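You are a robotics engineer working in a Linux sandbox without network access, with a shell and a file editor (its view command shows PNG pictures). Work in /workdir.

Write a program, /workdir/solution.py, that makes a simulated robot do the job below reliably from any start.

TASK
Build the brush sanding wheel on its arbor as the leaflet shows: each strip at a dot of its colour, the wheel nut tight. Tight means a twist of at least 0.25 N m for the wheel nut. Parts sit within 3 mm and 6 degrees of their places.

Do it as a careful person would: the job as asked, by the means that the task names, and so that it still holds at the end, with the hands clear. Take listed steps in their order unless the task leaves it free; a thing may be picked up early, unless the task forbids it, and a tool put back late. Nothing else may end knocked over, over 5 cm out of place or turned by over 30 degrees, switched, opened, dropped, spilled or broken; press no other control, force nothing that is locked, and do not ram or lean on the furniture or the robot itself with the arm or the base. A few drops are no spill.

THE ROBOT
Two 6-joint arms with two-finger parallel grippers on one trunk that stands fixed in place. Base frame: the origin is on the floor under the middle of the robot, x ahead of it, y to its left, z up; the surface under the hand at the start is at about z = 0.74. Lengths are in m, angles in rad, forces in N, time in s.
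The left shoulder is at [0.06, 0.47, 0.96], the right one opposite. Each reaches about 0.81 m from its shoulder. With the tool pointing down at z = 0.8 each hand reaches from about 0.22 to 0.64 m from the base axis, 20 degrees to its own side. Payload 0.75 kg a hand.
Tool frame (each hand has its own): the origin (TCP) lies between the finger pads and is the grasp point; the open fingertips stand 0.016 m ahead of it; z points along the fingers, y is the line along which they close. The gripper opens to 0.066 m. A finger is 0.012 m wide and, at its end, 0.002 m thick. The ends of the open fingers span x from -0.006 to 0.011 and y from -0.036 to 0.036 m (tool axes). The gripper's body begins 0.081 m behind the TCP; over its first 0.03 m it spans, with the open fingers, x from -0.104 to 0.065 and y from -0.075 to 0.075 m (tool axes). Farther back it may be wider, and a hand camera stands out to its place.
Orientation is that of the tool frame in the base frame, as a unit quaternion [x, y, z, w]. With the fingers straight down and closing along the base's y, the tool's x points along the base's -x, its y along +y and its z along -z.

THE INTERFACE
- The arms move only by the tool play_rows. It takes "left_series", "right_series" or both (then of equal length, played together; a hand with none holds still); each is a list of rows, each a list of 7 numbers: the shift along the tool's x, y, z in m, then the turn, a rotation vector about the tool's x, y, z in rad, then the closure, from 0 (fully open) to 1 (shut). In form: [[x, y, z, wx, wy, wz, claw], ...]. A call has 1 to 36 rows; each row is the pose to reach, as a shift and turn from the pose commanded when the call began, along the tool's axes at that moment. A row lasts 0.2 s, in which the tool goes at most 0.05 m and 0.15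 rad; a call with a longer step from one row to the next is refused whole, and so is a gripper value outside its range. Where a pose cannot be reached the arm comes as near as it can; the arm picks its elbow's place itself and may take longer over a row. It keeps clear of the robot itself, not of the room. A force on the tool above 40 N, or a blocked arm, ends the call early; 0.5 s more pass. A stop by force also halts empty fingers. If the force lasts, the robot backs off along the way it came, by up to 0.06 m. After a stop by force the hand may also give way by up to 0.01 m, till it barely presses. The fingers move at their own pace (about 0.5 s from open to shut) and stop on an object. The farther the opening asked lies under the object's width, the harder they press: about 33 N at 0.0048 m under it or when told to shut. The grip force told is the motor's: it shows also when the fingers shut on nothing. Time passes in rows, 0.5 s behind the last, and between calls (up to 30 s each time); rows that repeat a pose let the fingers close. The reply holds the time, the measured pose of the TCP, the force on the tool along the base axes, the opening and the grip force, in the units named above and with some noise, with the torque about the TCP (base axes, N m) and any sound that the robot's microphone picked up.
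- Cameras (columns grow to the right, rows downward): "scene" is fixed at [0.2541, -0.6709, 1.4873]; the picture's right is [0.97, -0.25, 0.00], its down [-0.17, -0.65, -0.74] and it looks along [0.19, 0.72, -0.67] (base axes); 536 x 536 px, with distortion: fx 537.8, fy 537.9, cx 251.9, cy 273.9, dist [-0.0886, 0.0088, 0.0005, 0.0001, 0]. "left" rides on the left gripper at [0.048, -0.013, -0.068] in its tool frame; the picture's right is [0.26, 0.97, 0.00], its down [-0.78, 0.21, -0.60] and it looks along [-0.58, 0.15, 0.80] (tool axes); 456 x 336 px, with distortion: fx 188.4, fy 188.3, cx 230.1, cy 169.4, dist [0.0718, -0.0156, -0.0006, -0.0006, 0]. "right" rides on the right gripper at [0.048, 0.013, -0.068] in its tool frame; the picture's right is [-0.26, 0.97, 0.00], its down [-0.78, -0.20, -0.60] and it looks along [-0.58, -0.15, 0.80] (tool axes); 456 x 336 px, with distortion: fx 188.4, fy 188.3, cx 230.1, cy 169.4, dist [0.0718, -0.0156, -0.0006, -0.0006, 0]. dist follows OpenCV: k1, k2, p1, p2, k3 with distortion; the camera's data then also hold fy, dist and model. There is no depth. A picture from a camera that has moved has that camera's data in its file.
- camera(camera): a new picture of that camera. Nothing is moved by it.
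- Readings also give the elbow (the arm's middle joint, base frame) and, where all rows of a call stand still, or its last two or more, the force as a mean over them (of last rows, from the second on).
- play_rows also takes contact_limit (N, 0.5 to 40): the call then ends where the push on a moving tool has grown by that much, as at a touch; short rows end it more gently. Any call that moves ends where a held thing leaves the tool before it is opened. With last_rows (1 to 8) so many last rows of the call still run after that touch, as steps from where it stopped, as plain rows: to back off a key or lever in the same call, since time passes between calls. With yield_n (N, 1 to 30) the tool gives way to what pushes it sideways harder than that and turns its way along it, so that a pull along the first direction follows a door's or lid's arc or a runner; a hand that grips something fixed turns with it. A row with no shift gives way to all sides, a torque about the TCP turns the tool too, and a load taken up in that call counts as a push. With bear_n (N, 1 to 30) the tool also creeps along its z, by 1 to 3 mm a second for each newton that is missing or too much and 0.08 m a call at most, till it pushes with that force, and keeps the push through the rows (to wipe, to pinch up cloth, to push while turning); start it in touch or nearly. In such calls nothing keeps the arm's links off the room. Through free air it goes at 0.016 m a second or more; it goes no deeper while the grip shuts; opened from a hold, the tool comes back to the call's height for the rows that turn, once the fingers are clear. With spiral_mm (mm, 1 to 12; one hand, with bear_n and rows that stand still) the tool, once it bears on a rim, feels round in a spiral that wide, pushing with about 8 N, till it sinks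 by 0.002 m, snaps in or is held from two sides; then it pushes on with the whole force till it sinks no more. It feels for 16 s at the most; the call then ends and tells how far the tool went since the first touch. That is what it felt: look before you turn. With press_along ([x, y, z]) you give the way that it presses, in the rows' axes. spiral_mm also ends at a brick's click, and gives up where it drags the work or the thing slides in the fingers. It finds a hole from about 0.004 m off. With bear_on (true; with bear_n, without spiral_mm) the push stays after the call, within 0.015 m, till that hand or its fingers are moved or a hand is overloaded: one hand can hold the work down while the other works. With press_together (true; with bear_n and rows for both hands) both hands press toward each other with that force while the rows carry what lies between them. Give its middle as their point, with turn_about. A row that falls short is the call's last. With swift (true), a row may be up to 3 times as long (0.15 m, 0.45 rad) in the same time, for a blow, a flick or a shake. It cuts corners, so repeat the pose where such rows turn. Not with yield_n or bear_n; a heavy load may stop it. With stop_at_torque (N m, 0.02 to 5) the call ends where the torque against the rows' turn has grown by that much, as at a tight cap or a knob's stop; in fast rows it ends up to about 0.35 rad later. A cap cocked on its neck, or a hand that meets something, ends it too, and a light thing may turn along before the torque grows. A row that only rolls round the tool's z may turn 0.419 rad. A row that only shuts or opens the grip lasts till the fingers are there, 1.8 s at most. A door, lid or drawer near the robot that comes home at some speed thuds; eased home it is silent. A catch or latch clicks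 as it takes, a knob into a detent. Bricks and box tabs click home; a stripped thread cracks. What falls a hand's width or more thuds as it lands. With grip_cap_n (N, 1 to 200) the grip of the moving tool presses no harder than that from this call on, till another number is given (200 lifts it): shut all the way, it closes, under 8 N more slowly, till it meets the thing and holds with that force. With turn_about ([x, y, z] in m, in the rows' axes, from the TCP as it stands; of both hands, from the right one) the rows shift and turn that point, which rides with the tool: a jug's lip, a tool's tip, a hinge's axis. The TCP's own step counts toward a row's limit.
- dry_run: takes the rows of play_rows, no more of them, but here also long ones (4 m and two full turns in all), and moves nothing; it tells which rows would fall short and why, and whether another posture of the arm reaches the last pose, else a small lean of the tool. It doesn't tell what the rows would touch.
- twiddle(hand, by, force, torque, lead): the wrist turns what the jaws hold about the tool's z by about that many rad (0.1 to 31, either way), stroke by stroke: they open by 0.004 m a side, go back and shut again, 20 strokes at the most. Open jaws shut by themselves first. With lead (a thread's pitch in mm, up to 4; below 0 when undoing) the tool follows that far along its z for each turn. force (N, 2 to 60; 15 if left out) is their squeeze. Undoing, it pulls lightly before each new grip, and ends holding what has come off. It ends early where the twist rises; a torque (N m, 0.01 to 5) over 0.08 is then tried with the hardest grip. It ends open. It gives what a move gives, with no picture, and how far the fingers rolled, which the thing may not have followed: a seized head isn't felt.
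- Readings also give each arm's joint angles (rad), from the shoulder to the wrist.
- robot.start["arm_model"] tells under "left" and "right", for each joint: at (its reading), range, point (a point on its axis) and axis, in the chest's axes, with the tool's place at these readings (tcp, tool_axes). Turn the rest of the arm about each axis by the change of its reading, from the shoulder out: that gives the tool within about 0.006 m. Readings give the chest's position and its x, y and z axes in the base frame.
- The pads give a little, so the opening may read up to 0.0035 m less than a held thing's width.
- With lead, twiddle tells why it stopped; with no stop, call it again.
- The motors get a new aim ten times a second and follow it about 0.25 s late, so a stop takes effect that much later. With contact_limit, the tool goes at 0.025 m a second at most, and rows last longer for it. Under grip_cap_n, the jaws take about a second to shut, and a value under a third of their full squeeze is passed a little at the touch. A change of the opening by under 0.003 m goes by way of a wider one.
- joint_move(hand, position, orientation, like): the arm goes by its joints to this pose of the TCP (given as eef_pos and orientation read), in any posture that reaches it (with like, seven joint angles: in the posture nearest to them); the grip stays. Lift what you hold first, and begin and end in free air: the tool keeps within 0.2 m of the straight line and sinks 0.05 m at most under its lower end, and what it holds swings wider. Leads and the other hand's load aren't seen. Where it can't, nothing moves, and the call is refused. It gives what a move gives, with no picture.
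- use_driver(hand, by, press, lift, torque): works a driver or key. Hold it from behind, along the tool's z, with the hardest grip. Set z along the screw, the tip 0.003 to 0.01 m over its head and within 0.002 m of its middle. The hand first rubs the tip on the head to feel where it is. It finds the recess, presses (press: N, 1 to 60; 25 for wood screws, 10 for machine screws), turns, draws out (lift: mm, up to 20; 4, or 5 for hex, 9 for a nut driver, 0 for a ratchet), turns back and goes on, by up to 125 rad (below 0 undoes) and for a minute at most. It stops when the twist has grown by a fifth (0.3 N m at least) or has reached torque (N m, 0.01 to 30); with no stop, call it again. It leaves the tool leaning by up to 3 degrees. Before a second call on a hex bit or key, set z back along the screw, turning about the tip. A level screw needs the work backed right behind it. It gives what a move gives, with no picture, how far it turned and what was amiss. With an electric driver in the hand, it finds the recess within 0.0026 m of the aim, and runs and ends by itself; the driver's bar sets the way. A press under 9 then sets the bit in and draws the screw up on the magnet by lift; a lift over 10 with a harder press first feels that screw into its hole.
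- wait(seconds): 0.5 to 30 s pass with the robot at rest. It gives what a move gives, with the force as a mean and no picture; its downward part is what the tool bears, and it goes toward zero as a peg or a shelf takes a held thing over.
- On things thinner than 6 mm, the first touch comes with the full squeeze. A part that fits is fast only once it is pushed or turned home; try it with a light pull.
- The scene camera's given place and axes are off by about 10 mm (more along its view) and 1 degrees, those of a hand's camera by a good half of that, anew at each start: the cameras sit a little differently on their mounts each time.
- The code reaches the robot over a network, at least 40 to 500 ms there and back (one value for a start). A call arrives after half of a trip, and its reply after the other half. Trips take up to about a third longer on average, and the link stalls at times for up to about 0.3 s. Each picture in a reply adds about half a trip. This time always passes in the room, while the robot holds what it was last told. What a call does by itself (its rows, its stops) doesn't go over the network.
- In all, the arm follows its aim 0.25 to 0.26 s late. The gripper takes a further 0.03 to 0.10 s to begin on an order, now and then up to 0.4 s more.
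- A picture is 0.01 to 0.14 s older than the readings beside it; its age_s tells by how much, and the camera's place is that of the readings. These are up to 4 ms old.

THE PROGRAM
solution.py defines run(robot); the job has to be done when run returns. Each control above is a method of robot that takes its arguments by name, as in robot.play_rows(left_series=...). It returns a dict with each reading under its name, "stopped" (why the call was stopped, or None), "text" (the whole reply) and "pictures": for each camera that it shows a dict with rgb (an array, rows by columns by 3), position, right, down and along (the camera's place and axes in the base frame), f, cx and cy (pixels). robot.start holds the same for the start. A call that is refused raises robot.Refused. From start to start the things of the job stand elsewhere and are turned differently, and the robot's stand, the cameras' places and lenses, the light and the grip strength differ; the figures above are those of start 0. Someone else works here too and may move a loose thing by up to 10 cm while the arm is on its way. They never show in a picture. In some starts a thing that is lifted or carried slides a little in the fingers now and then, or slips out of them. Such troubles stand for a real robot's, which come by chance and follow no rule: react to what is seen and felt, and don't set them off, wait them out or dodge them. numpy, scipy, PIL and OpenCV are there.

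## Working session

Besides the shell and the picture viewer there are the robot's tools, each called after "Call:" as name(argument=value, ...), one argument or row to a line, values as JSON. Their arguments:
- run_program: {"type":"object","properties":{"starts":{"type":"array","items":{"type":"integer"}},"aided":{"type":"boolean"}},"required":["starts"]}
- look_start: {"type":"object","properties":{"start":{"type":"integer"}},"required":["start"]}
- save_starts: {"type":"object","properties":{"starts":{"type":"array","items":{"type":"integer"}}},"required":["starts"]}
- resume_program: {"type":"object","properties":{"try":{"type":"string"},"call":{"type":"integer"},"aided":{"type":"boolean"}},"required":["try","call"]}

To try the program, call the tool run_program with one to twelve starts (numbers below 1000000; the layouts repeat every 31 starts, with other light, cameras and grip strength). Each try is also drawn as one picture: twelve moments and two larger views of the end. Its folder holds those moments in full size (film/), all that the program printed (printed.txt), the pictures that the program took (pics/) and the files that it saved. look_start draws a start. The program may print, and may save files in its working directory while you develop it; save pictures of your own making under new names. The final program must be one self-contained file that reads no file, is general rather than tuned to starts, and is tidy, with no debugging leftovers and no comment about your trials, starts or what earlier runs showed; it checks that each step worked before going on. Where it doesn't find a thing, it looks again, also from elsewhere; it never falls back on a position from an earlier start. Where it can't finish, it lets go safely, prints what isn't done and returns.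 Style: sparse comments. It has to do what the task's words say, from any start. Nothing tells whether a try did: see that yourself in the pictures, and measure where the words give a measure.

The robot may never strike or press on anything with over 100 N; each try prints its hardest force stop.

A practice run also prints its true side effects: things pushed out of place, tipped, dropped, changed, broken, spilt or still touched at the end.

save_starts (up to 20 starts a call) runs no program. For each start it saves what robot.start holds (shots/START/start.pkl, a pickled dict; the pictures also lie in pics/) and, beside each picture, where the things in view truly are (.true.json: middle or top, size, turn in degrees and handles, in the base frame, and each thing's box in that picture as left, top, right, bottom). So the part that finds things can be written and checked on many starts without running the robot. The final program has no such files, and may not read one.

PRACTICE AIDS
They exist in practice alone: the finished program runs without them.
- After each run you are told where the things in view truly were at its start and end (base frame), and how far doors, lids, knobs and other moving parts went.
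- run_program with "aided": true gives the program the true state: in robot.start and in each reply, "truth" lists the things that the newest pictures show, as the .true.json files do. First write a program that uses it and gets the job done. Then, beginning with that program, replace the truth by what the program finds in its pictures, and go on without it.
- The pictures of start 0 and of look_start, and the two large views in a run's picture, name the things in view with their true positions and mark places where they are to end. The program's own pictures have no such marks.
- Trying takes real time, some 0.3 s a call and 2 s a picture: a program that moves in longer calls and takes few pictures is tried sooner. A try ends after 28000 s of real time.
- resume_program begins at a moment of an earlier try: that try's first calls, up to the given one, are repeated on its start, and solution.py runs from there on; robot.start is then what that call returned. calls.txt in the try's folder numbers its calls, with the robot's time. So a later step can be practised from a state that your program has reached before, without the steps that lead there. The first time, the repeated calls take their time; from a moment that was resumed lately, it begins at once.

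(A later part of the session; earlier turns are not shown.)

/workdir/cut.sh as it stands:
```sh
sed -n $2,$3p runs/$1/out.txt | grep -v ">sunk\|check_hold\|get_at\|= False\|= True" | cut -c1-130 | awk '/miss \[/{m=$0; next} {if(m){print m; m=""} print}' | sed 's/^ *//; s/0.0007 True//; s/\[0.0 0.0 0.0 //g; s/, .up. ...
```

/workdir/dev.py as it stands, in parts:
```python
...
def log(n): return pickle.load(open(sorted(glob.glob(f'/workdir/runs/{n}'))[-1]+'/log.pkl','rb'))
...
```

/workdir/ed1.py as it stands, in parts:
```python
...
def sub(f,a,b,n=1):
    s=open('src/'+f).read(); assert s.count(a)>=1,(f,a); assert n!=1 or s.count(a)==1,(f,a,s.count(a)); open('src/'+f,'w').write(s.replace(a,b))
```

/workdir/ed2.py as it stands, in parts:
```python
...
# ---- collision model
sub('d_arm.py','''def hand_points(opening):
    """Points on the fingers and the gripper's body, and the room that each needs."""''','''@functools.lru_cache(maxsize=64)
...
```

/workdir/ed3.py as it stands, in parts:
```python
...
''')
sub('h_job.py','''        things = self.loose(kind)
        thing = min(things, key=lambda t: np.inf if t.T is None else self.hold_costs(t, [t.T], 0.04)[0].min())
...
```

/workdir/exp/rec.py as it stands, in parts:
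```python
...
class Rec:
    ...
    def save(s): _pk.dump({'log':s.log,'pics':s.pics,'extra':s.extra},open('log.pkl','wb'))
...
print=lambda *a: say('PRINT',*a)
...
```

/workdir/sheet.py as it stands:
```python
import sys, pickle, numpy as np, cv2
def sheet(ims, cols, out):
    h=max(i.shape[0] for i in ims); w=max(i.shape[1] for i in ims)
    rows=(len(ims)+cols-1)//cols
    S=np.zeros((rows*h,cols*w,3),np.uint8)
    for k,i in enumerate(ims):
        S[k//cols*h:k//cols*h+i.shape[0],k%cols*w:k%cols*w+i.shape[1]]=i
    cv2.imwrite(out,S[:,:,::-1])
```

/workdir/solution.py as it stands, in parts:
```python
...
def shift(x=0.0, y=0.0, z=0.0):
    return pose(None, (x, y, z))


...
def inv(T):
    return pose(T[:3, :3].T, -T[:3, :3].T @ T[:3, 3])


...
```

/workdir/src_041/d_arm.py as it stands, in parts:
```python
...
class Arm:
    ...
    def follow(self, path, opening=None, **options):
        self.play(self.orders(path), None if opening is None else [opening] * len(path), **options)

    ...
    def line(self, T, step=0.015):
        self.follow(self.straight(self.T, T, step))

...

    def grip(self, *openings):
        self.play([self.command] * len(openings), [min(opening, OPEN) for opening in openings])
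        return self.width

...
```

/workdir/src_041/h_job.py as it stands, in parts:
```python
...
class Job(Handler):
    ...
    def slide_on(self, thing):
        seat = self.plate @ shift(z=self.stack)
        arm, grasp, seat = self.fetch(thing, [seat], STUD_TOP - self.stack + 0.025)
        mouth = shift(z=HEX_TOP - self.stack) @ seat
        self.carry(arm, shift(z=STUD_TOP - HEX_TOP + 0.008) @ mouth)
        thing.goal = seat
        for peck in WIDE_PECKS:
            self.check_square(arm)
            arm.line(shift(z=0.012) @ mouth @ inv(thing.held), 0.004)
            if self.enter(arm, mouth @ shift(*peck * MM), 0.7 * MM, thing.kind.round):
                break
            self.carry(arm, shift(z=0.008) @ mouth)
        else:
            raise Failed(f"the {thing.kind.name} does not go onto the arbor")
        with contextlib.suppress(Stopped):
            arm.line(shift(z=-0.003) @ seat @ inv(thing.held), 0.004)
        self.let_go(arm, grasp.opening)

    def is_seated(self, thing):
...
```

```bash
cd /workdir && ls runs/041_start1023 runs/041_start1023/film && python3 -c "
from PIL import Image
im=Image.open('runs/041_start1023/film.png'); print(im.size)" && sed -n 1,200p src/c_models.py
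```

```text
runs/041_start1023:
calls.txt
film
film.png
pics
printed.txt
solution.py

runs/041_start1023/film:
00_0s.png
01_50s.png
02_100s.png
03_177s.png
04_284s.png
05_448s.png
06_696s.png
07_907s.png
08_1121s.png
09_1313s.png
10_1623s.png
11_1930s.png
(1280, 1000)
# ---------------------------------------------------------------- shapes

def finger_shape(opening):
    """Outline of both fingers as the hand camera sees them; the frame is centred on the fingertips' width."""
    s = Shape(1.5)
    facing = np.array([50.0, 0, -50])
    for side in (-1, 1):
        m, o = np.array([1, side, 1]), np.array([0, side * opening / MM / 2, 0])
        for a, b, out, weight in (([4.1, -0.07, 16], [-4.1, -0.07, 16], [0, 0, 1], 3),
                                  ([-5.5, 0, 14], [-23.7, 5.1, -35], [-1, -1, 0], 1),
                                  ([5.2, 2.96, 14], [11.2, 15.78, -16], [1, 1, 0], 1)):
            s.edge(a * m + o, b * m + o, out * m + facing, out * m - facing, dark=1, weight=weight)
        blade = [[4.8, 0, 16], [-4.8, 0, 16], [4.8, 2.1, 16], [-4.8, 2.1, 16],
                 [-27.5, 6.1, -45], [24, 6.1, -45], [17, 28.2, -45], [-17, 28.2, -45]]
        root = [[x, y, z] for x in (-28, 27) for y, z in ((5, -30), (45, -30), (8, -70), (50, -70))]
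        s.solids += [hull((np.array(part) * m + o) * MM) for part in (blade, root)]
    return s


def rounded_square(half, radius, n=5):
    return np.concatenate([circle(radius, 4 * n, k * np.pi / 2)[:n + 1] + circle((half - radius) * 2 ** 0.5, 4, np.pi / 4)[k]
                           for k in range(4)])


def ring_shape(radius, bore, height, chamfer, dark=0):
    profile = np.array([(bore, 0), (radius - chamfer, 0), (radius, chamfer), (radius, height - chamfer),
                        (radius - chamfer, height), (bore, height), (bore, 0)])
    normals = unit(np.diff(profile, axis=0))[:, ::-1] * [1, -1]
    s = Shape(9)
    for i, (r, z) in enumerate(profile[1:-1]):
        n = 40 if r > bore else 20
        for a in np.arange(n) * 2 * np.pi / n:
            ends = [r / np.cos(np.pi / n) * heading(a + side * np.pi / n) + z * UP for side in (-1, 1)]
            s.edge(*ends, *(out * heading(a) + up * UP for out, up in normals[i:i + 2]), smooth=i < 3, dark=dark)
    s.spacing = 3
    s.solid(circle(radius - chamfer - 0.3, 24), 0.3, height - 0.3)
    return s.prism(circle(radius, 72), chamfer, height - chamfer, "s", solid=False, dark=dark)


PLATE_RIM, PLATE_TOP, HEX_TOP, STUD_TOP = 12.4 * MM, 14 * MM, 104.2 * MM, 124.2 * MM
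SLOT_RADIUS, DOT_RADIUS, STRIP_HEIGHT = 22.1 * MM, 15.5 * MM, 60 * MM
NUT_TOP = 23.75 * MM


def star(radius):
    a = np.arange(40) * np.pi / 4
    return circle(1, 40) * (radius + 2.7 * np.cos(a) + 0.15 * np.cos(2 * a))[:, None]


def plate_shape():
    s = Shape(4).prism(rounded_square(60, 12.5), 0, PLATE_RIM / MM)
    s.prism(circle(17 / 3 ** 0.5, 6), PLATE_TOP / MM, HEX_TOP / MM, "ts")
    return s.prism(circle(5, 16), HEX_TOP / MM, STUD_TOP / MM, "ts")


def hub_shape(mounted=False):
    """The x axis points to a corner of the bore, where a blue dot lies. Once mounted, only the top counts."""
    s = Shape(3)
    slot = np.array([[28.95, -1.72], [24.7, -1.72], [24.7, -3.3], [19.5, -3.3], [19.5, 3.3], [24.7, 3.3], [24.7, 1.72],
                     [28.95, 1.72], [28.47, 5.53], [27.42, 9.44]])
    turns = [rot_z(k * np.pi / 6)[:2, :2].T for k in range(12)]
    for R in turns:
        s.prism((circle(2.57, 8) + [DOT_RADIUS / MM, 0]) @ R, 0, 60, "t", solid=False, inner=True)
    s.prism(np.concatenate([slot @ R for R in turns]), 0, 60, "t" if mounted else "tb", solid=False, inner=True)
    if mounted:
        return s.prism(circle(17 / 3 ** 0.5, 6), 60, 64.2, "").prism(circle(5, 12), 64.2, 84.2, "")
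    s.prism(circle(11.3, 6)[::-1], 0, 60, "tb", solid=False, inner=True)
    s.spacing = 6
    for R, side in itertools.product(turns, (-1, 1)):
        foot = np.r_[[28.95, 1.72 * side] @ R, 0]
        s.edge(foot, foot + 60 * UP, np.r_[[0, -side] @ R, 0], unit(foot), inner=True, weight=0.5)
    s.spacing = 4
    return s.prism(circle(28.9, 36), 0, 60, weight=0.6)


def nut_shape():
    """The black knob shows only by its outline; the brass bush stands out on top."""
    s = Shape(5).prism(star(20.95), 10.9, 23.2, "tb", solid=False, dark=1)
    s.spacing = 3.3
    s.prism(star(21.2), 11.9, 22.2, "s", solid=False, dark=1)
    s.rows[:, 12] = 1
    s.prism(circle(12.85, 24), 0.5, 10.9, "s", dark=1)
    s.solid(circle(18.2, 10, np.pi / 5), 11.2, 22.9)
    s.solid(circle(23.1, 5), 11.2, 22.9)
    s.spacing = 5
    s.prism(circle(12.85, 24), 0, 10.9, "b", solid=False, dark=1)
    return s.prism(circle(8.1, 20), 23.2, NUT_TOP / MM, "t", solid=False, weight=1.5)


def strip_shape():
    """Origin under the bead, x toward the brush; the cloth faces -y."""
    bead, neck, holder = rectangle(-2.2, 2.2, -2.85, 2.85), rectangle(2.2, 7.7, -1.4, 1.4), rectangle(7.7, 17, -3.55, 3.55)
    profile = np.array([bead[0], bead[1], neck[0], neck[1], *holder, neck[2], neck[3], bead[2], bead[3]])
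    s = Shape(2).prism(profile, 3, 60, "ts", solid=False).prism(holder, 0, 60, "b")
    s.prism(rectangle(-1.3, 1.3, -1.95, 1.95), 0, 3, "b")
    s.solid(bead, 3, 60)
    s.solid(neck, 0, 60)
    s.spacing = 3
    return s.prism(np.array([[17, -3.15], [52.8, -3.15], [50.8, 2.85], [17, 2.85]]), 0.5, 59, weight=0.6)


def leaflet_shape():
    s, corners = Shape(10), np.array([[0, -220, 1], [0, 220, 1], [139, 220, 246], [139, -220, 246]], float)
    face = unit(np.cross(corners[3] - corners[0], corners[1] - corners[0]))
    for a, b in zip(corners, np.roll(corners, -1, 0)):
        s.edge(a, b, face, unit(np.cross(face, b - a)))
    return s


PLATE, LEAFLET = plate_shape(), leaflet_shape()


# ---------------------------------------------------------------- kinds of parts

def is_red(c):
    return c[..., 0] > 1.45 * np.maximum(c[..., 1], c[..., 2]) + 0.02


def is_blue(c):
    return (c[..., 2] > 1.3 * c[..., 0] + 0.02) & (c[..., 2] > 1.1 * c[..., 1])


def is_wood(c):
    return (c[..., 0] > 1.3 * c[..., 2] + 0.02) & (c[..., 1] > 1.12 * c[..., 2]) & (c[..., 0] < 1.6 * c[..., 1])


def is_dark(c):
    return c.max(-1) < 0.5


def is_grey(c):
    return (c.min(-1) > 0.3) & (c.max(-1) < 1.25 * c.min(-1))


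class Block:
    """An obstacle: a rounded rectangle in its frame's xy plane, filled between two heights."""

    def __init__(self, T, top, radius=0.0, half=(0.0, 0.0), bottom=0.0):
        self.T, self.top, self.radius, self.half, self.bottom = T, top, radius, np.array(half), bottom

    def at(self, T):
        return Block(T @ self.T, self.top, self.radius, self.half, self.bottom)

    def distance(self, P):
        L = apply(inv(self.T), P)
        beside = np.abs(L[..., :2]) - self.half
        side = np.linalg.norm(np.maximum(beside, 0), axis=-1) + np.minimum(beside.max(-1), 0) - self.radius
        over = np.maximum(L[..., 2] - self.top, self.bottom - L[..., 2])
        return np.where((side > 0) & (over > 0), np.hypot(side, over), np.maximum(side, over))

    def ridge(self):
        """Centres and radius of balls along the top of a slim block, which could pass between a hand's points."""
        girth = self.radius + self.half[1]
        xs = np.linspace(-1, 1, 1 + int(self.half[0] / 0.0035)) * max(self.half[0] - girth, 0) if girth < 0.012 else ()
        return [(*apply(self.T, (x, 0, self.top - girth)), girth) for x in xs]

    def surface(self):
        around = circle(1, 12, np.pi / 12)
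        outline = np.r_[self.radius * around + np.sign(around) * self.half, [(0, 0)]]
        return apply(self.T, [(x, y, z) for x, y in outline for z in np.linspace(self.bottom, self.top, 3)])


class Grasp:
    """The tool's pose in a part's frame, the width pinched, how little the hold is liked, and how far to press down."""

    def __init__(self, tip, toward, lean, width, cost=0.0, press=0.0):
        self.T = pose(leaning(toward, lean), tip) @ shift(z=-TIP)
        self.width, self.opening, self.cost, self.press = width, min(width + 0.022, OPEN), cost, press


class Kind:
    """A sort of part: edges, bulk, symmetry, coloured spots (points in mm, normal, test), top outline and grasps."""

    def __init__(self, name, shape, block, folds, spots, outline=None, grasps=()):
        self.name, self.shape, self.block, self.spots, self.outline, self.grasps = name, shape, block, spots, outline, grasps
        self.round = folds > 12
        self.turns = np.array([turn(2 * np.pi * k / folds) for k in range(folds)])
        self.points = block.surface()
        self.middle = apply(block.T, [0, 0, block.top / 2])
        self.rests, self.lying_grasps = [shift(-self.middle[0])], []

    def ups(self, T):
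        return [T[:3, :3] @ rest[2, :3] for rest in self.rests]

    def settled(self, T):
        """T turned about the thing's middle into the way of resting that it is near to, if any."""
        up = max(self.ups(T), key=lambda up: up[2])
        middle = apply(T, self.middle)
        return shift(*middle) @ righting(up) @ shift(*-middle) @ T if up[2] > 0.985 else T


class RollerKind(Kind):
    """A cylinder, which may come to lie on its side or on its head. lines: what it shows from above as it lies (mm)."""

    def __init__(self, *description, lines):
        super().__init__(*description)
        self.lines, radius = lines, self.block.radius
        self.rests.append(pose(rot_y(np.pi / 2), radius * UP) @ shift(*-self.middle))
        self.lying_grasps = [Grasp(self.middle + 0.007 * leaning(toward, lean)[:, 2], toward, lean, 2 * radius, 1)
                             for toward in np.arange(0, 359 / len(self.turns), 15) * DEG
```

View /workdir/runs/041_start1023/film.png

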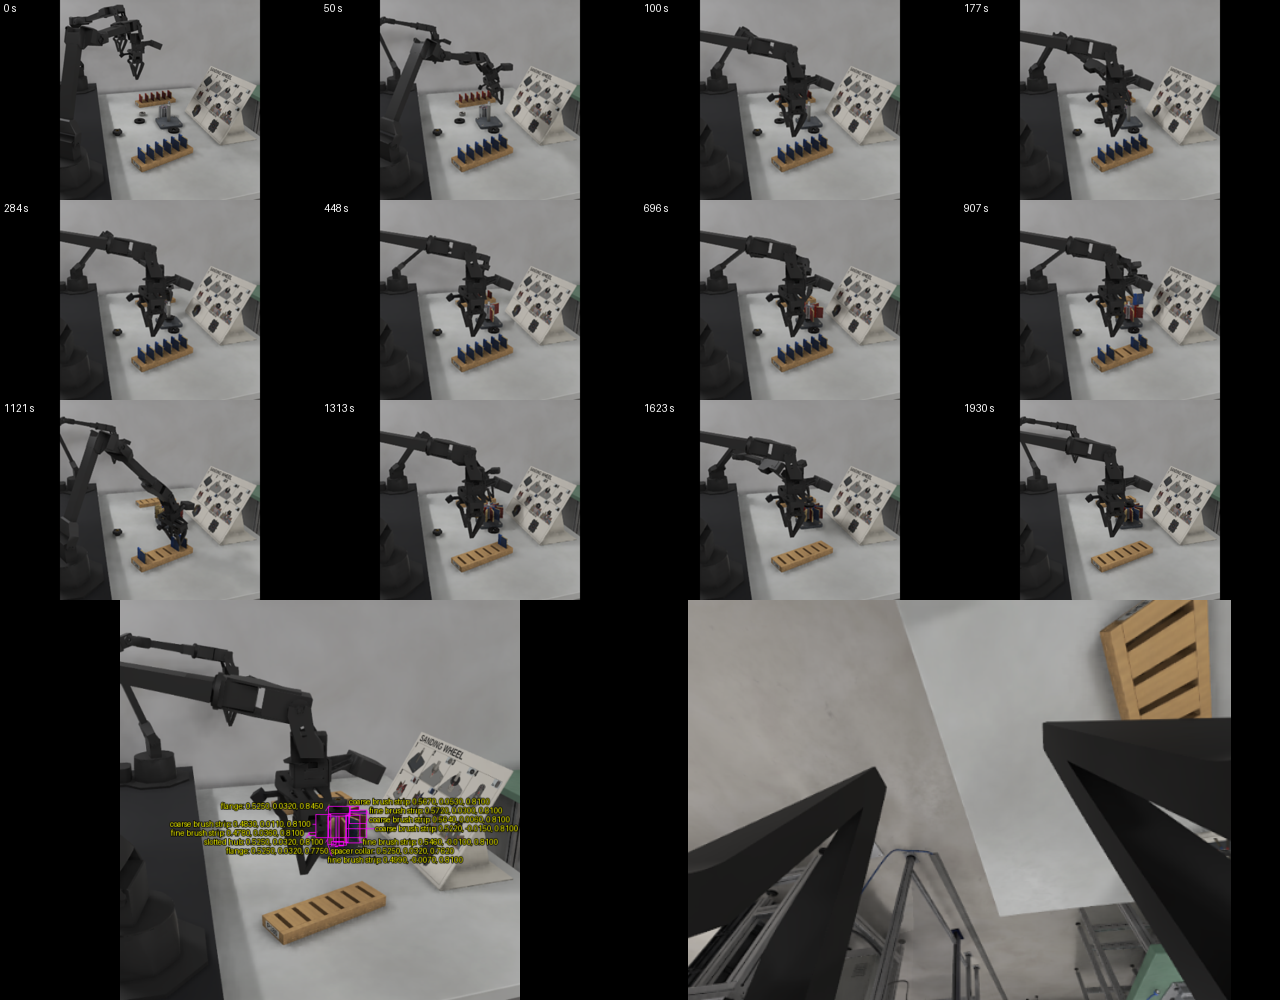

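```bash
cd /workdir && cat tr.py; ls runs | cut -d_ -f1 | uniq -c | paste -sd' '; python3 - <<'E'
import pickle
L=pickle.load(open('runs/039_start2009/log.pkl','rb'))
p=L['pics'][-1]
print(p['truth'][:3] if isinstance(p['truth'],list) else str(p['truth'])[:1500])
E
```

```text
# usage: tr.py run name [first last]: true place of things by picture, printed when it changes
from dev import *
L=log(sys.argv[1]); last={}
a,b=(int(sys.argv[3]),int(sys.argv[4])) if len(sys.argv)>4 else (0,9999)
seen=[]
for n,p in enumerate(L['pics']):
    for t in p['truth'] or []:
        if 'centre' in t and any(k in t['name'] for k in sys.argv[2].split(',')):
            c=np.array(t['centre'])
            if all(nm!=t['name'] or np.abs(c-s).max()>0.0025 for nm,s in seen):
                seen.append((t['name'],c))
                if a<=p['call']<=b: print(f"#{n}@{p['call']}",p['tag'][:5],t['name'][:9],(c*1000).round().astype(int),t.get('tilt'),end=' | ')
      1 002       1 004       3 005       1 006       1 007       1 008       3 009       3 010       2 011       3 012       1 013       2 014       3 015       1 016       1 017       8 018      10 019      12 020      12 021       1 022       1 023       1 024       1 025       1 026       1 027       1 028       1 029       1 030       1 031       1 032      12 033      12 034       4 035       1 036       1 037       1 038      12 039       1 040      12 041
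[{'name': 'spacer collar', 'centre': [0.525, 0.032, 0.762], 'size': [0.036, 0.036, 0.016], 'yaw': -15.0, 'tilt': 0, 'foot_top_z': [0.754, 0.77]}, {'name': 'flange', 'centre': [0.525, 0.032, 0.845], 'size': [0.058, 0.058, 0.01], 'yaw': -156.0, 'tilt': 0, 'foot_top_z': [0.84, 0.85]}, {'name': 'flange', 'centre': [0.525, 0.032, 0.775], 'size': [0.058, 0.058, 0.01], 'yaw': 81.0, 'tilt': 0, 'foot_top_z': [0.77, 0.78]}]
```

```bash
cd /workdir && cat > sd.py <<'E'
import pickle,glob,sys,numpy as np
for d in sorted(sum((glob.glob('runs/'+a) for a in sys.argv[1:]),[])):
    try: L=pickle.load(open(d+'/log.pkl','rb'))
    except Exception as e: continue
    hub=None; hist={}
    hubs=[]
    for p in L['pics']:
        T=p['truth'] or []
        for t in T:
            if t['name']=='slotted hub' and abs(t['centre'][2]-0.81)<0.002 and t.get('tilt',0)<2: hub=t; hubs.append((p['call'],p['tag'],t['yaw']))
        if not hub: continue
        for t in T:
            if 'brush strip' in t['name'] and abs(t['centre'][2]-0.81)<0.002:
                v=np.array(t['centre'][:2])-hub['centre'][:2]
                if np.linalg.norm(v)<0.052:
                    a=np.degrees(np.arctan2(v[1],v[0])); k=int(round((a-hub['yaw'])/30))%12
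                    dev=(t['yaw']-hub['yaw']+15)%30-15
                    h=hist.setdefault(k,[])
                    if not h or abs(h[-1][2]-dev)>1.5: h.append((p['call'],p['tag'][:6],dev))
                    last=dev
    hy=[h for i,h in enumerate(hubs) if i==0 or abs(h[2]-hubs[i-1][2])>1.5]
    print(d[5:], 'hub',[(c,t[:5],int((y+30)%60-30) if 0 else int(y)) for c,t,y in hy][-3:], {k:h for k,h in hist.items() if max(abs(x[2]) for x in h)>2.5})
E
python3 sd.py '039*' '033*' '021*'
```

```text
021_start0 hub [(112, 'is_se', 30)] {}
021_start1 hub [(125, 'is_se', -90)] {}
021_start13 hub [] {}
021_start2 hub [(137, 'is_se', -90)] {}
021_start23 hub [(168, 'is_se', -150), (579, 'pick', -148)] {}
021_start24 hub [(131, 'is_se', -150), (480, 'check', -150)] {}
021_start25 hub [(153, 'is_se', -30), (549, 'slot_', -30)] {11: [(377, 'slot_s', 0.0), (571, 'is_sea', -4.0)]}
021_start28 hub [(136, 'is_se', 150), (219, 'check', 146)] {}
021_start3 hub [(131, 'is_se', -30)] {}
021_start30 hub [(123, 'is_se', 150)] {}
021_start4 hub [(120, 'is_se', 150)] {}
021_start5 hub [(117, 'is_se', 30)] {}
033_start11 hub [(234, 'slot_', 28), (255, 'slot_', 30), (428, 'check', 30)] {}
033_start18 hub [(130, 'is_se', -30), (339, 'slot_', -30), (362, 'slot_', -28)] {}
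033_start23 hub [(161, 'is_se', -151)] {}
033_start25 hub [(146, 'is_se', -30), (231, 'slot_', -31)] {}
033_start37 hub [(133, 'is_se', 30)] {}
033_start38 hub [(128, 'is_se', 150)] {}
033_start41 hub [(130, 'is_se', 30)] {}
033_start43 hub [(137, 'is_se', -30), (284, 'slot_', -32)] {}
033_start44 hub [(155, 'is_se', 150)] {}
033_start45 hub [(124, 'is_se', -150), (535, 'is_se', -146)] {10: [(171, 'slot_s', 2.0), (285, 'slot_s', 0.0), (535, 'is_sea', 5.0)]}
033_start8 hub [(136, 'is_se', 30), (560, 'check', 32)] {}
033_start9 hub [(134, 'is_se', -90)] {}
039_start2003 hub [(131, 'is_se', 30)] {}
039_start2004 hub [(144, 'is_se', 150)] {}
039_start2005 hub [(126, 'is_se', 90)] {3: [(411, 'slot_s', 0.0), (530, 'is_sea', -3.0)]}
039_start2006 hub [(139, 'is_se', -30), (322, 'slot_', -32), (399, 'slot_', -30)] {}
039_start2007 hub [(321, 'is_se', -30)] {}
039_start2008 hub [(136, 'is_se', -150), (282, 'slot_', -152)] {8: [(162, 'slot_s', 3.0), (189, 'slot_s', 1.0)]}
039_start2009 hub [(157, 'is_se', -30)] {}
039_start2010 hub [(132, 'is_se', -30)] {}
039_start2011 hub [(129, 'is_se', 90)] {}
039_start2012 hub [(143, 'is_se', 30), (472, 'check', 33)] {8: [(208, 'slot_s', -1.0), (472, 'check_', 3.0)]}
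039_start2013 hub [(128, 'is_se', 90)] {}
039_start2014 hub [(120, 'is_se', 150)] {}
```

```bash
cd /workdir && sed -n 200,303p src/c_models.py; head -5 runs/041_start1023/calls.txt; grep -n "stop" runs/041_start1023/calls.txt | cut -c1-200| head; grep -n "stop" runs/041_start1018/calls.txt | cut -c1-200 | head; ls runs/041_start1023/pics | tail -3
```

```text
                             for toward in np.arange(0, 359 / len(self.turns), 15) * DEG
                             for lean in np.array([60, 70, 82, 98, 112, 125, 140]) * DEG]

    def ups(self, T):
        return [T[:3, 2], -T[:3, 2], unit(UP - T[2, 2] * T[:3, 2])]


def round_grasps(width, floor, beyond, liked, toward=0.0, aside=0.0):
    """Pinches across the axis: the fingertips' lowest corner is at the floor's height, and so far beyond the axis."""
    return [Grasp(rot_z(toward) @ [-beyond, aside, floor + 4.8 * MM * np.sin(lean)], toward, lean, width, abs(lean - liked))
            for lean in np.arange(10, 56, 5) * DEG]


def level(points, z):
    return np.c_[points, np.full(len(points), z)]


class StripKind(Kind):
    """A brush strip, which stands on its foot or lies on either face."""

    def __init__(self, name, colour):
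        faces = [(np.array([(x, y, z) for x in xs for z in range(8, 60, 11)], float), np.sign(y) * np.array([0, 1, 0]), test)
                 for xs, y, test in (((12, 25, 42), -3.6, colour), ((12,), 3.6, colour), ((28, 42), 3, is_wood))]
        top = level([(0, 0), (10, 0), (12, 0), (14, 0)], 60), UP, colour
        tips = level([(x, 0.5) for x in range(22, 47, 6)], 59), UP, is_wood
        back = np.array([(-2.2, 0, z) for z in range(8, 60, 11)]), np.array([-1, 0, 0]), colour
        super().__init__(name, strip_shape(), Block(shift(0.0252), STRIP_HEIGHT, half=(0.0274, 0.0036)), 1,
                         faces + [top, tips, back], grasps=self.standing_grasps())
        self.colour, self.lying_grasps = colour, self.flat_grasps()
        self.rests += [pose(rot_x(side * np.pi / 2), 0.0035 * UP) @ shift(*-self.middle) for side in (-1, 1)]

    @staticmethod
    def standing_grasps():
        """From end to end with the hand beside the strip, or across the holder with the hand over the bead or the brush."""
        def grasp(x, toward, lean, width, cost):
            return Grasp(np.array([x, 0, 0.051]) + 0.009 * leaning(toward, lean)[:, 2], toward, lean, width, cost)

        leans = np.arange(10, 56, 5) * DEG
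        return ([grasp(0.0252, side * np.pi / 2, lean, 0.0535, abs(lean - 0.5) + 3 * max(lean - 0.75, 0))
                 for side in (-1, 1) for lean in leans] +
                [grasp(0.012, toward, lean, 0.0063, cost + abs(lean - 0.5) + 4 * max(lean - 0.75, 0))
                 for toward, cost in ((np.pi, 2.6), (0, 3.5)) for lean in leans])

    @staticmethod
    def flat_grasps():
        """From end to end, with the fingertips down at the face that the strip lies on."""
        return [Grasp(np.array([0.0252, side * (4.8 * abs(np.cos(lean)) - 3.2) * MM, z]), side * np.pi / 2, lean, 0.0535,
                      1 + abs(lean - 1.1) + 30 * (0.044 - z), press=4 * MM)
                for side in (-1, 1) for lean in np.array([56, 63, 70, 80, 95, 110, 125, 140]) * DEG for z in (0.044, 0.02)]

    @staticmethod
    def skin():
        """Points on a strip about its middle, their normals times their areas, and which lie on bristles."""
        half, points, normals = np.array([27.4, 3.3, 30]) * MM, [], []
        for axis, side in itertools.product(range(3), (-1, 1)):
            ticks = [[side] if k == axis else [0] if k == 1 else np.arange(-5, 6, 2) / 6 for k in range(3)]
            face = list(itertools.product(*ticks))
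            points += face
            normals += [np.eye(3)[axis] * side * 4 * half.prod() / half[axis] / len(face)] * len(face)
        points, normals = np.array(points) * half, np.array(normals)
        return points, normals, (points[:, 0] > -0.008) & (normals[:, 1] >= 0)


OPEN, TIP = 0.066, 16 * MM
COLLAR = RollerKind("spacer collar", ring_shape(18, 11.15, 16, 0.5), Block(shift(), 0.016, 0.018), 36,
                    [(level(circle(14.2, 12), 16), UP, is_grey)], [circle(17.8), circle(10.5)],
                    round_grasps(0.036, 2.5 * MM, 7 * MM, 0.7), lines=[rectangle(-8, 8, -18, 18)])
FLANGE = Kind("flange", ring_shape(28.8, 11.2, 10, 0.7, 1), Block(shift(), 0.010, 0.029), 36,
              [(level(circle(r, 12), 10), UP, is_dark) for r in (16, 25)], [circle(28.7), circle(10.5)],
              round_grasps(0.058, 1.5 * MM, 6 * MM, 0.6))
HUB = RollerKind("hub", hub_shape(), Block(shift(), 0.060, 0.029), 6,
                 [(level(circle(15.5, 6, start), 60), UP, test) for start, test in ((0, is_blue), (np.pi / 6, is_red))],
                 [circle(28.9), circle(10.5)],
                 [g for k in range(4) for g in round_grasps(0.058, 32 * MM, 8 * MM, 0.5, k * 15 * DEG)],
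                 lines=[np.array([[-30.0, y], [30, y]]) for y in range(-20, 21, 4)])
WHEEL = Kind("wheel", hub_shape(True), HUB.block, 6, HUB.spots)
NUT = Kind("wheel nut", nut_shape(), Block(shift(), 0.024, 0.024), 5,
           [(level(circle(6.6, 10), NUT_TOP / MM), UP, is_wood)], [star(21.1)],
           [g for side in (-1, 1) for g in round_grasps(0.043, 8 * MM, 6 * MM, 0.7, (36 + 18 * side) * DEG, 2 * side * MM)])
COARSE, FINE = StripKind("coarse strip", is_red), StripKind("fine strip", is_blue)
RACK = Kind("rack", Shape(6).prism(rectangle(-127, 127, -40, 40), 0, 22.6), Block(shift(), 0.024, half=(0.13, 0.04)), 2,
            [(level([(x, y) for x in range(-120, 121, 20) for y in (-35, 35)], 23), UP, is_wood)])
POCKETS = [shift(0.04 * k - 0.101, 0.025, 0.008) @ turn(-np.pi / 2) for k in range(6)]


class Thing:
    """A part at pose T (None while unknown or in a hand); held is its pose in the tool's frame, goal where it is headed."""

    def __init__(self, kind, T=None):
        self.kind, self.T, self.held = kind, T, None
        self.last_place, self.rack, self.goal, self.fitted, self.sought = None, None, None, False, False

    def lose(self):
        if self.T is not None:
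            self.last_place, self.T, self.sought = self.T[:3, 3], None, False

    def block(self):
        return self.kind.block.at(self.T)

    def fallen(self):
        return self.T is not None and tilt_of(self.T) > 0.3

    def grasps(self):
        return self.kind.grasps + self.kind.lying_grasps if self.fallen() else self.kind.grasps
1 2.1 s joint_move
2 4.2 s joint_move
3 6.0 s play_rows
4 6.2 s camera
5 8.6 s play_rows
746_left.png
752_left.json
752_left.png
```

```bash
cd /workdir && ls start0 start0/pics; python3 -c "
from PIL import Image
im=Image.open('start0/pics/000_scene.png'); print(im.size)
im.crop((150,170,430,380)).resize((980,735),Image.LANCZOS).save('v/s0crop.png')"
```

```text
start0:
pics

start0/pics:
000_left.json
000_left.png
000_right.json
000_right.png
000_scene.json
000_scene.png
(536, 536)
```

View /workdir/v/s0crop.png

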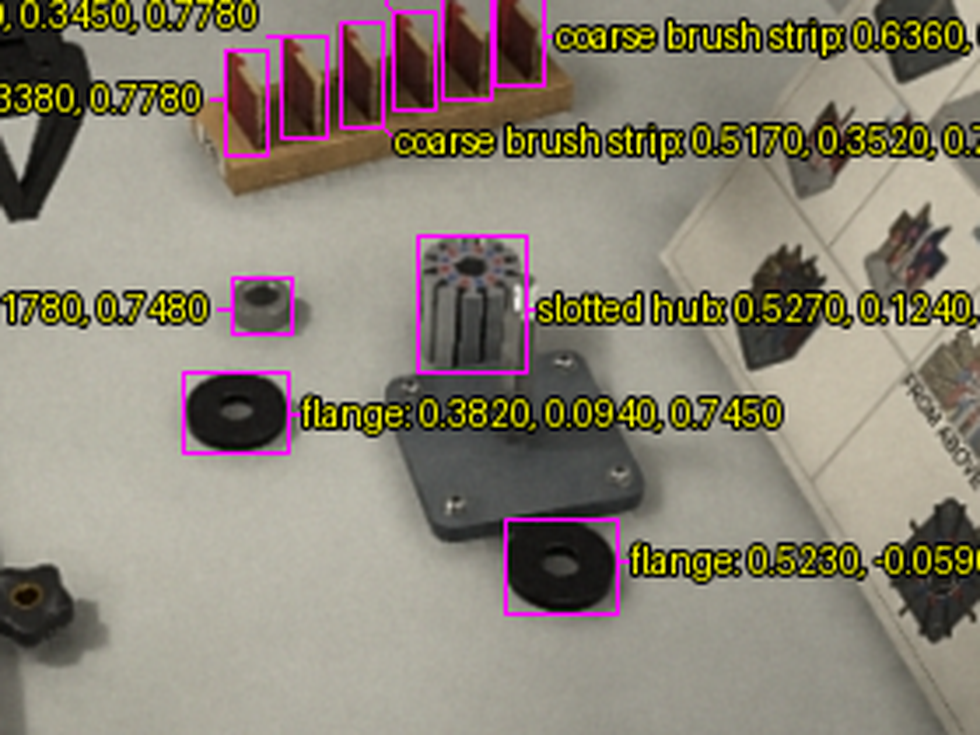

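```bash
cd /workdir && for c in "033_start45 535" "039_start2005 530" "021_start25 571"; do set -- $c; n=$(grep -n ">is_seated flange" runs/$1/out.txt | tail -1 | cut -d: -f1); a=$(grep -n ">slide_on flange" runs/$1/out.txt | tail -1 | cut -d: -f1); echo "## $1"; sh cut.sh $1 $a $((n+2)) | cut -c1-1500; done; cat dev.py | head -40
```

```text
## 033_start45
>slide_on flange @503 t1462|>search flange @503 t1462|>spot . flange @509 t1477|spotted 3 (array([588.3, -97.5, 742.8])|>route flange . 0.0492 @509 t1477|= (3.41 right g(0,40) -120] [532.2 31.4 840.1 -130] 0)|>pick right flange g(0,40) -120] @509 t1477|see#106 flange 0.78 89 [-1.6 -1.5  0.8 -1.  -5.  -0. ]|miss [-0.  -0.5  0.8]|held#107 7 best 0.72 [-0.3  0.2  1.1  1.5 -5.1  0. ]|>enter right [532.2 31.4 844.3 -130]  @520 t1506|miss [-1.2  0.5 -2.1]|= 0.001868|held#108 7 best 0.66 [-0.  -0.  -0.   0.8 -0.1  0. ]|>enter right [532.2 31.4 844.3 -130]  @528 t1533|miss [-0.2  0.1  1.7]|= 0.003118|= 0.004157|>is_seated flange @534 t1549|see#109 flange 0.63 89 [-0.5 -0.2 -1.1 -2.1 -4.   0. ]
## 039_start2005
>slide_on flange @507 t1414|>route flange . 0.0492 @507 t1414|= (0.9782 left g(0,35) 50] [526.3 78.7 840.8 100] 0)|>pick left flange g(0,35) 50] @507 t1414|see#105 flange 0.77 91 [ 2.2 -1.4 -0.3  1.4 -5.6  0. ]|miss [1.1 1.1 0.4]|held#106 1 best 0.81 [-1.  -0.1 -0.1  0.2 -7.3 -0. ]|>enter left [526.3 78.7 845.0 100]  @518 t1446|miss [ 0.1  0.2 -0.5]|= 0.001304|held#107 7 best 0.71 [-0.1  0.   0.  -1.5  1.1 -0. ]|>enter left [526.3 78.7 845.0 100]  @523 t1458|miss [-0.2  0.5 -0.5]|= 0.003801|= 0.00541|>is_seated flange @529 t1474|see#108 flange 0.54 91 [ 0.4 -0.5 -1.1  3.8 -0.6 -0.1]
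## 021_start25
>slide_on flange @549 t1586|>route flange . 0.0492 @549 t1586|= (1.302 right g(0,40) 0] [519.8 30.0 840.1 -141] 0)|>pick right flange g(0,40) 0] @549 t1586|see#118 flange 0.79 90 [ 1.4  0.3 -1.2  5.  -9.5  0. ]|miss [ 0.9 -0.3  0.7]|held#119 1 best 0.82 [-0.2  0.1  0.   6.6 25.8  0. ]|>enter right [519.8 30.0 844.3 -141]  @561 t1626|miss [0.4 0.  1. ]|= 0.003449|= 0.004259|>is_seated flange @570 t1655|see#120 flange 0.63 90 [-0.4 -0.5 -0.5  1.  -3.8  0.5]
import sys,glob,pickle,json,os,time
for _f in sorted(glob.glob('/workdir/src/*.py')):
    exec(compile(open(_f).read(),_f,'exec'))
from sheet import sheet
np.set_printoptions(linewidth=200,suppress=True,precision=3)
def start(s): return pickle.load(open(f'/workdir/shots/{s}/start.pkl','rb'))
def log(n): return pickle.load(open(sorted(glob.glob(f'/workdir/runs/{n}'))[-1]+'/log.pkl','rb'))
def rd(r,h): return pose(Rotation.from_quat(r[h+'_orientation']).as_matrix(),r[h+'_eef_pos'])
def draw(view,items,sc=2,crop=None,gamma=0.7,text=''):
    im=(255*(view.soft/255)**gamma).astype(np.uint8)
    x0,y0,x1,y1=crop or (0,0,im.shape[1],im.shape[0])
    im=cv2.resize(im[y0:y1,x0:x1],None,fx=sc,fy=sc,interpolation=cv2.INTER_CUBIC)
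    for n,(sh,T) in enumerate(items):
        k,uv,nr,d=sh.visible(view,T)
        for u in uv: cv2.circle(im,tuple((((u-[x0,y0]+0.5)*sc-0.5)*16).round().astype(int).tolist()),10,[(0,255,0),(255,255,0),(0,255,255),(255,0,255)][n%4],-1,cv2.LINE_AA,4)
    cv2.putText(im,text,(3,12),0,0.42,(255,128,0),1,cv2.LINE_AA)
    return im
def bundle(make,x0,items,sig_x,reaches=(3,2,1.5,1.5),verbose=True):
    """items: dicts view,T,prior,sigma,(arg),(group). make(x,arg)->Shape. groups share T"""
    x=np.array(x0,float); n=len(x)
    groups={}
    for i,it in enumerate(items): groups.setdefault(it.get('group',i),[]).append(it)
    for reach in reaches:
        cache={}
        def shapes(arg):
            if arg not in cache:
                cache[arg]=(make(x,arg),[make(x+np.eye(n)[j]*1e-5,arg).rows[:,:3] for j in range(n)])
            return cache[arg]
        H=np.diag(np.array(sig_x,float)**-2.); g=H@(np.array(x0)-x); back=[]; E=[]
        for G in groups.values():
            T=G[0]['T']; held=np.diag(np.array(G[0]['sigma'],float)**-2)
            A=held.copy(); B=np.zeros((6,n)); b=held@to_vec(inv(T)@G[0]['prior'])
            for it in G:
                v=it['view']; sh,ds=shapes(it.get('arg'))
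                k,uv,nr,dark=sh.visible(v,T)
                if len(k)<6: continue
                off,cl=match_edges(v,uv,nr,dark,reach)
                w=cl*sh.rows[k,14]*np.clip(1-(off/(reach+0.3))**2,0,None)**2/0.64
                J=pixel_jacobian(v,T,sh.rows[k,:3],nr)
                Jx=np.array([((v.project(apply(T,d[k]))-uv)*nr).sum(1)/1e-5 for d in ds]).T
```

```bash
cd /workdir && cat > rel.py <<'E'
import pickle,glob,sys,numpy as np
for d in sorted(sum((glob.glob('runs/'+a) for a in sys.argv[1:]),[])):
    L=pickle.load(open(d+'/log.pkl','rb'))['log']
    idx=[i for i,c in enumerate(L) if c[3]=='slide_on' and c[0]=='play_rows']
    if not idx: continue
    i=idx[-1]; side='left' if 'left_series' in L[i][1] else 'right'
    P=np.array([L[k][2][side+'_eef_pos'] for k in range(i-4,i)])*1000
    print(d[5:],side[0],[round(L[k][2][side+'_gripper_width']*1000) for k in range(i-4,i)],np.diff(P,axis=0).round(1).tolist())
E
python3 rel.py 033_start45 021_start25 '039*'
```

```text
021_start25 r [56, 56, 56, 66] [[0.6, 0.9, -0.8], [-0.1, 0.0, 0.0], [0.1, -1.1, -2.8]]
033_start45 r [56, 56, 56, 66] [[0.3, 0.6, -1.1], [0.0, 0.0, -0.1], [0.2, -2.7, -2.7]]
039_start2003 l [56, 56, 56, 64] [[0.6, -0.8, -0.8], [0.0, 0.1, 0.0], [0.0, 0.1, 0.0]]
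039_start2004 l [57, 57, 57, 65] [[0.7, -0.6, -0.6], [0.0, -0.1, 0.0], [0.0, -0.1, 0.1]]
039_start2005 l [56, 56, 56, 65] [[0.4, -0.3, -1.6], [0.1, -0.3, 0.0], [-0.1, -0.3, -1.3]]
039_start2006 l [57, 57, 56, 64] [[0.6, -0.6, -1.4], [0.0, 0.0, 0.0], [0.1, 0.2, 0.1]]
039_start2007 l [56, 56, 56, 64] [[0.7, -0.3, -2.4], [0.0, 0.2, 0.1], [-0.1, -0.1, 0.0]]
039_start2008 l [56, 56, 56, 64] [[0.7, -0.8, -0.6], [0.0, 0.0, 0.0], [-0.6, 0.5, -1.3]]
039_start2009 l [57, 57, 57, 65] [[0.7, -0.6, -0.6], [-0.1, 0.1, 0.0], [0.0, 0.1, 0.1]]
039_start2010 l [56, 56, 56, 64] [[0.9, -0.8, -0.3], [-0.1, -0.1, 0.0], [0.1, 0.3, -0.1]]
039_start2011 l [56, 56, 56, 64] [[0.5, -0.2, -1.6], [-0.1, 0.1, 0.1], [0.0, -0.2, 0.4]]
039_start2012 r [57, 57, 57, 64] [[0.6, 0.5, -1.7], [0.1, 0.0, 0.0], [-0.4, -0.3, -1.6]]
039_start2013 l [56, 56, 56, 64] [[0.6, -0.6, -0.3], [0.1, 0.0, 0.0], [0.4, -0.3, 0.5]]
039_start2014 l [57, 56, 56, 66] [[0.5, 0.1, -0.9], [-0.2, 0.1, 0.1], [1.3, -0.1, 0.2]]
```

```bash
cd /workdir && python3 - <<'E'
from ed1 import sub
sub('d_arm.py','''    def grip(self, *openings):
''','''    def relax(self):
        """Stops pushing, so that the hand does not spring on when it lets go."""
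        self.follow([self.q] * 2)

    def grip(self, *openings):
''')
sub('h_job.py','''            arm.line(shift(z=-0.003) @ seat @ inv(thing.held), 0.004)
        self.let_go''','''            arm.line(shift(z=-0.003) @ seat @ inv(thing.held), 0.004)
            arm.relax()
        self.let_go''')
E
python3 build.py full && python3 -c "import ast;ast.parse(open('solution.py').read())"; cat exp/full.py exp/tail.py; python3 -c "print([(s,s%31) for s in range(3008,3020)])"
```

```text
_run=run
def experiment(r): _run(r)
def run(robot):
    r=Rec(robot); t0=_time.time(); c0=_time.process_time()
    try: experiment(r)
    except Exception: say(_tb.format_exc()); __import__('builtins').print(_tb.format_exc()[-100:])
    finally: say('real',round(_time.time()-t0),'cpu',round(_time.process_time()-c0),'robot',r.last['t']); r.save()
[(3008, 1), (3009, 2), (3010, 3), (3011, 4), (3012, 5), (3013, 6), (3014, 7), (3015, 8), (3016, 9), (3017, 10), (3018, 11), (3019, 12)]
```

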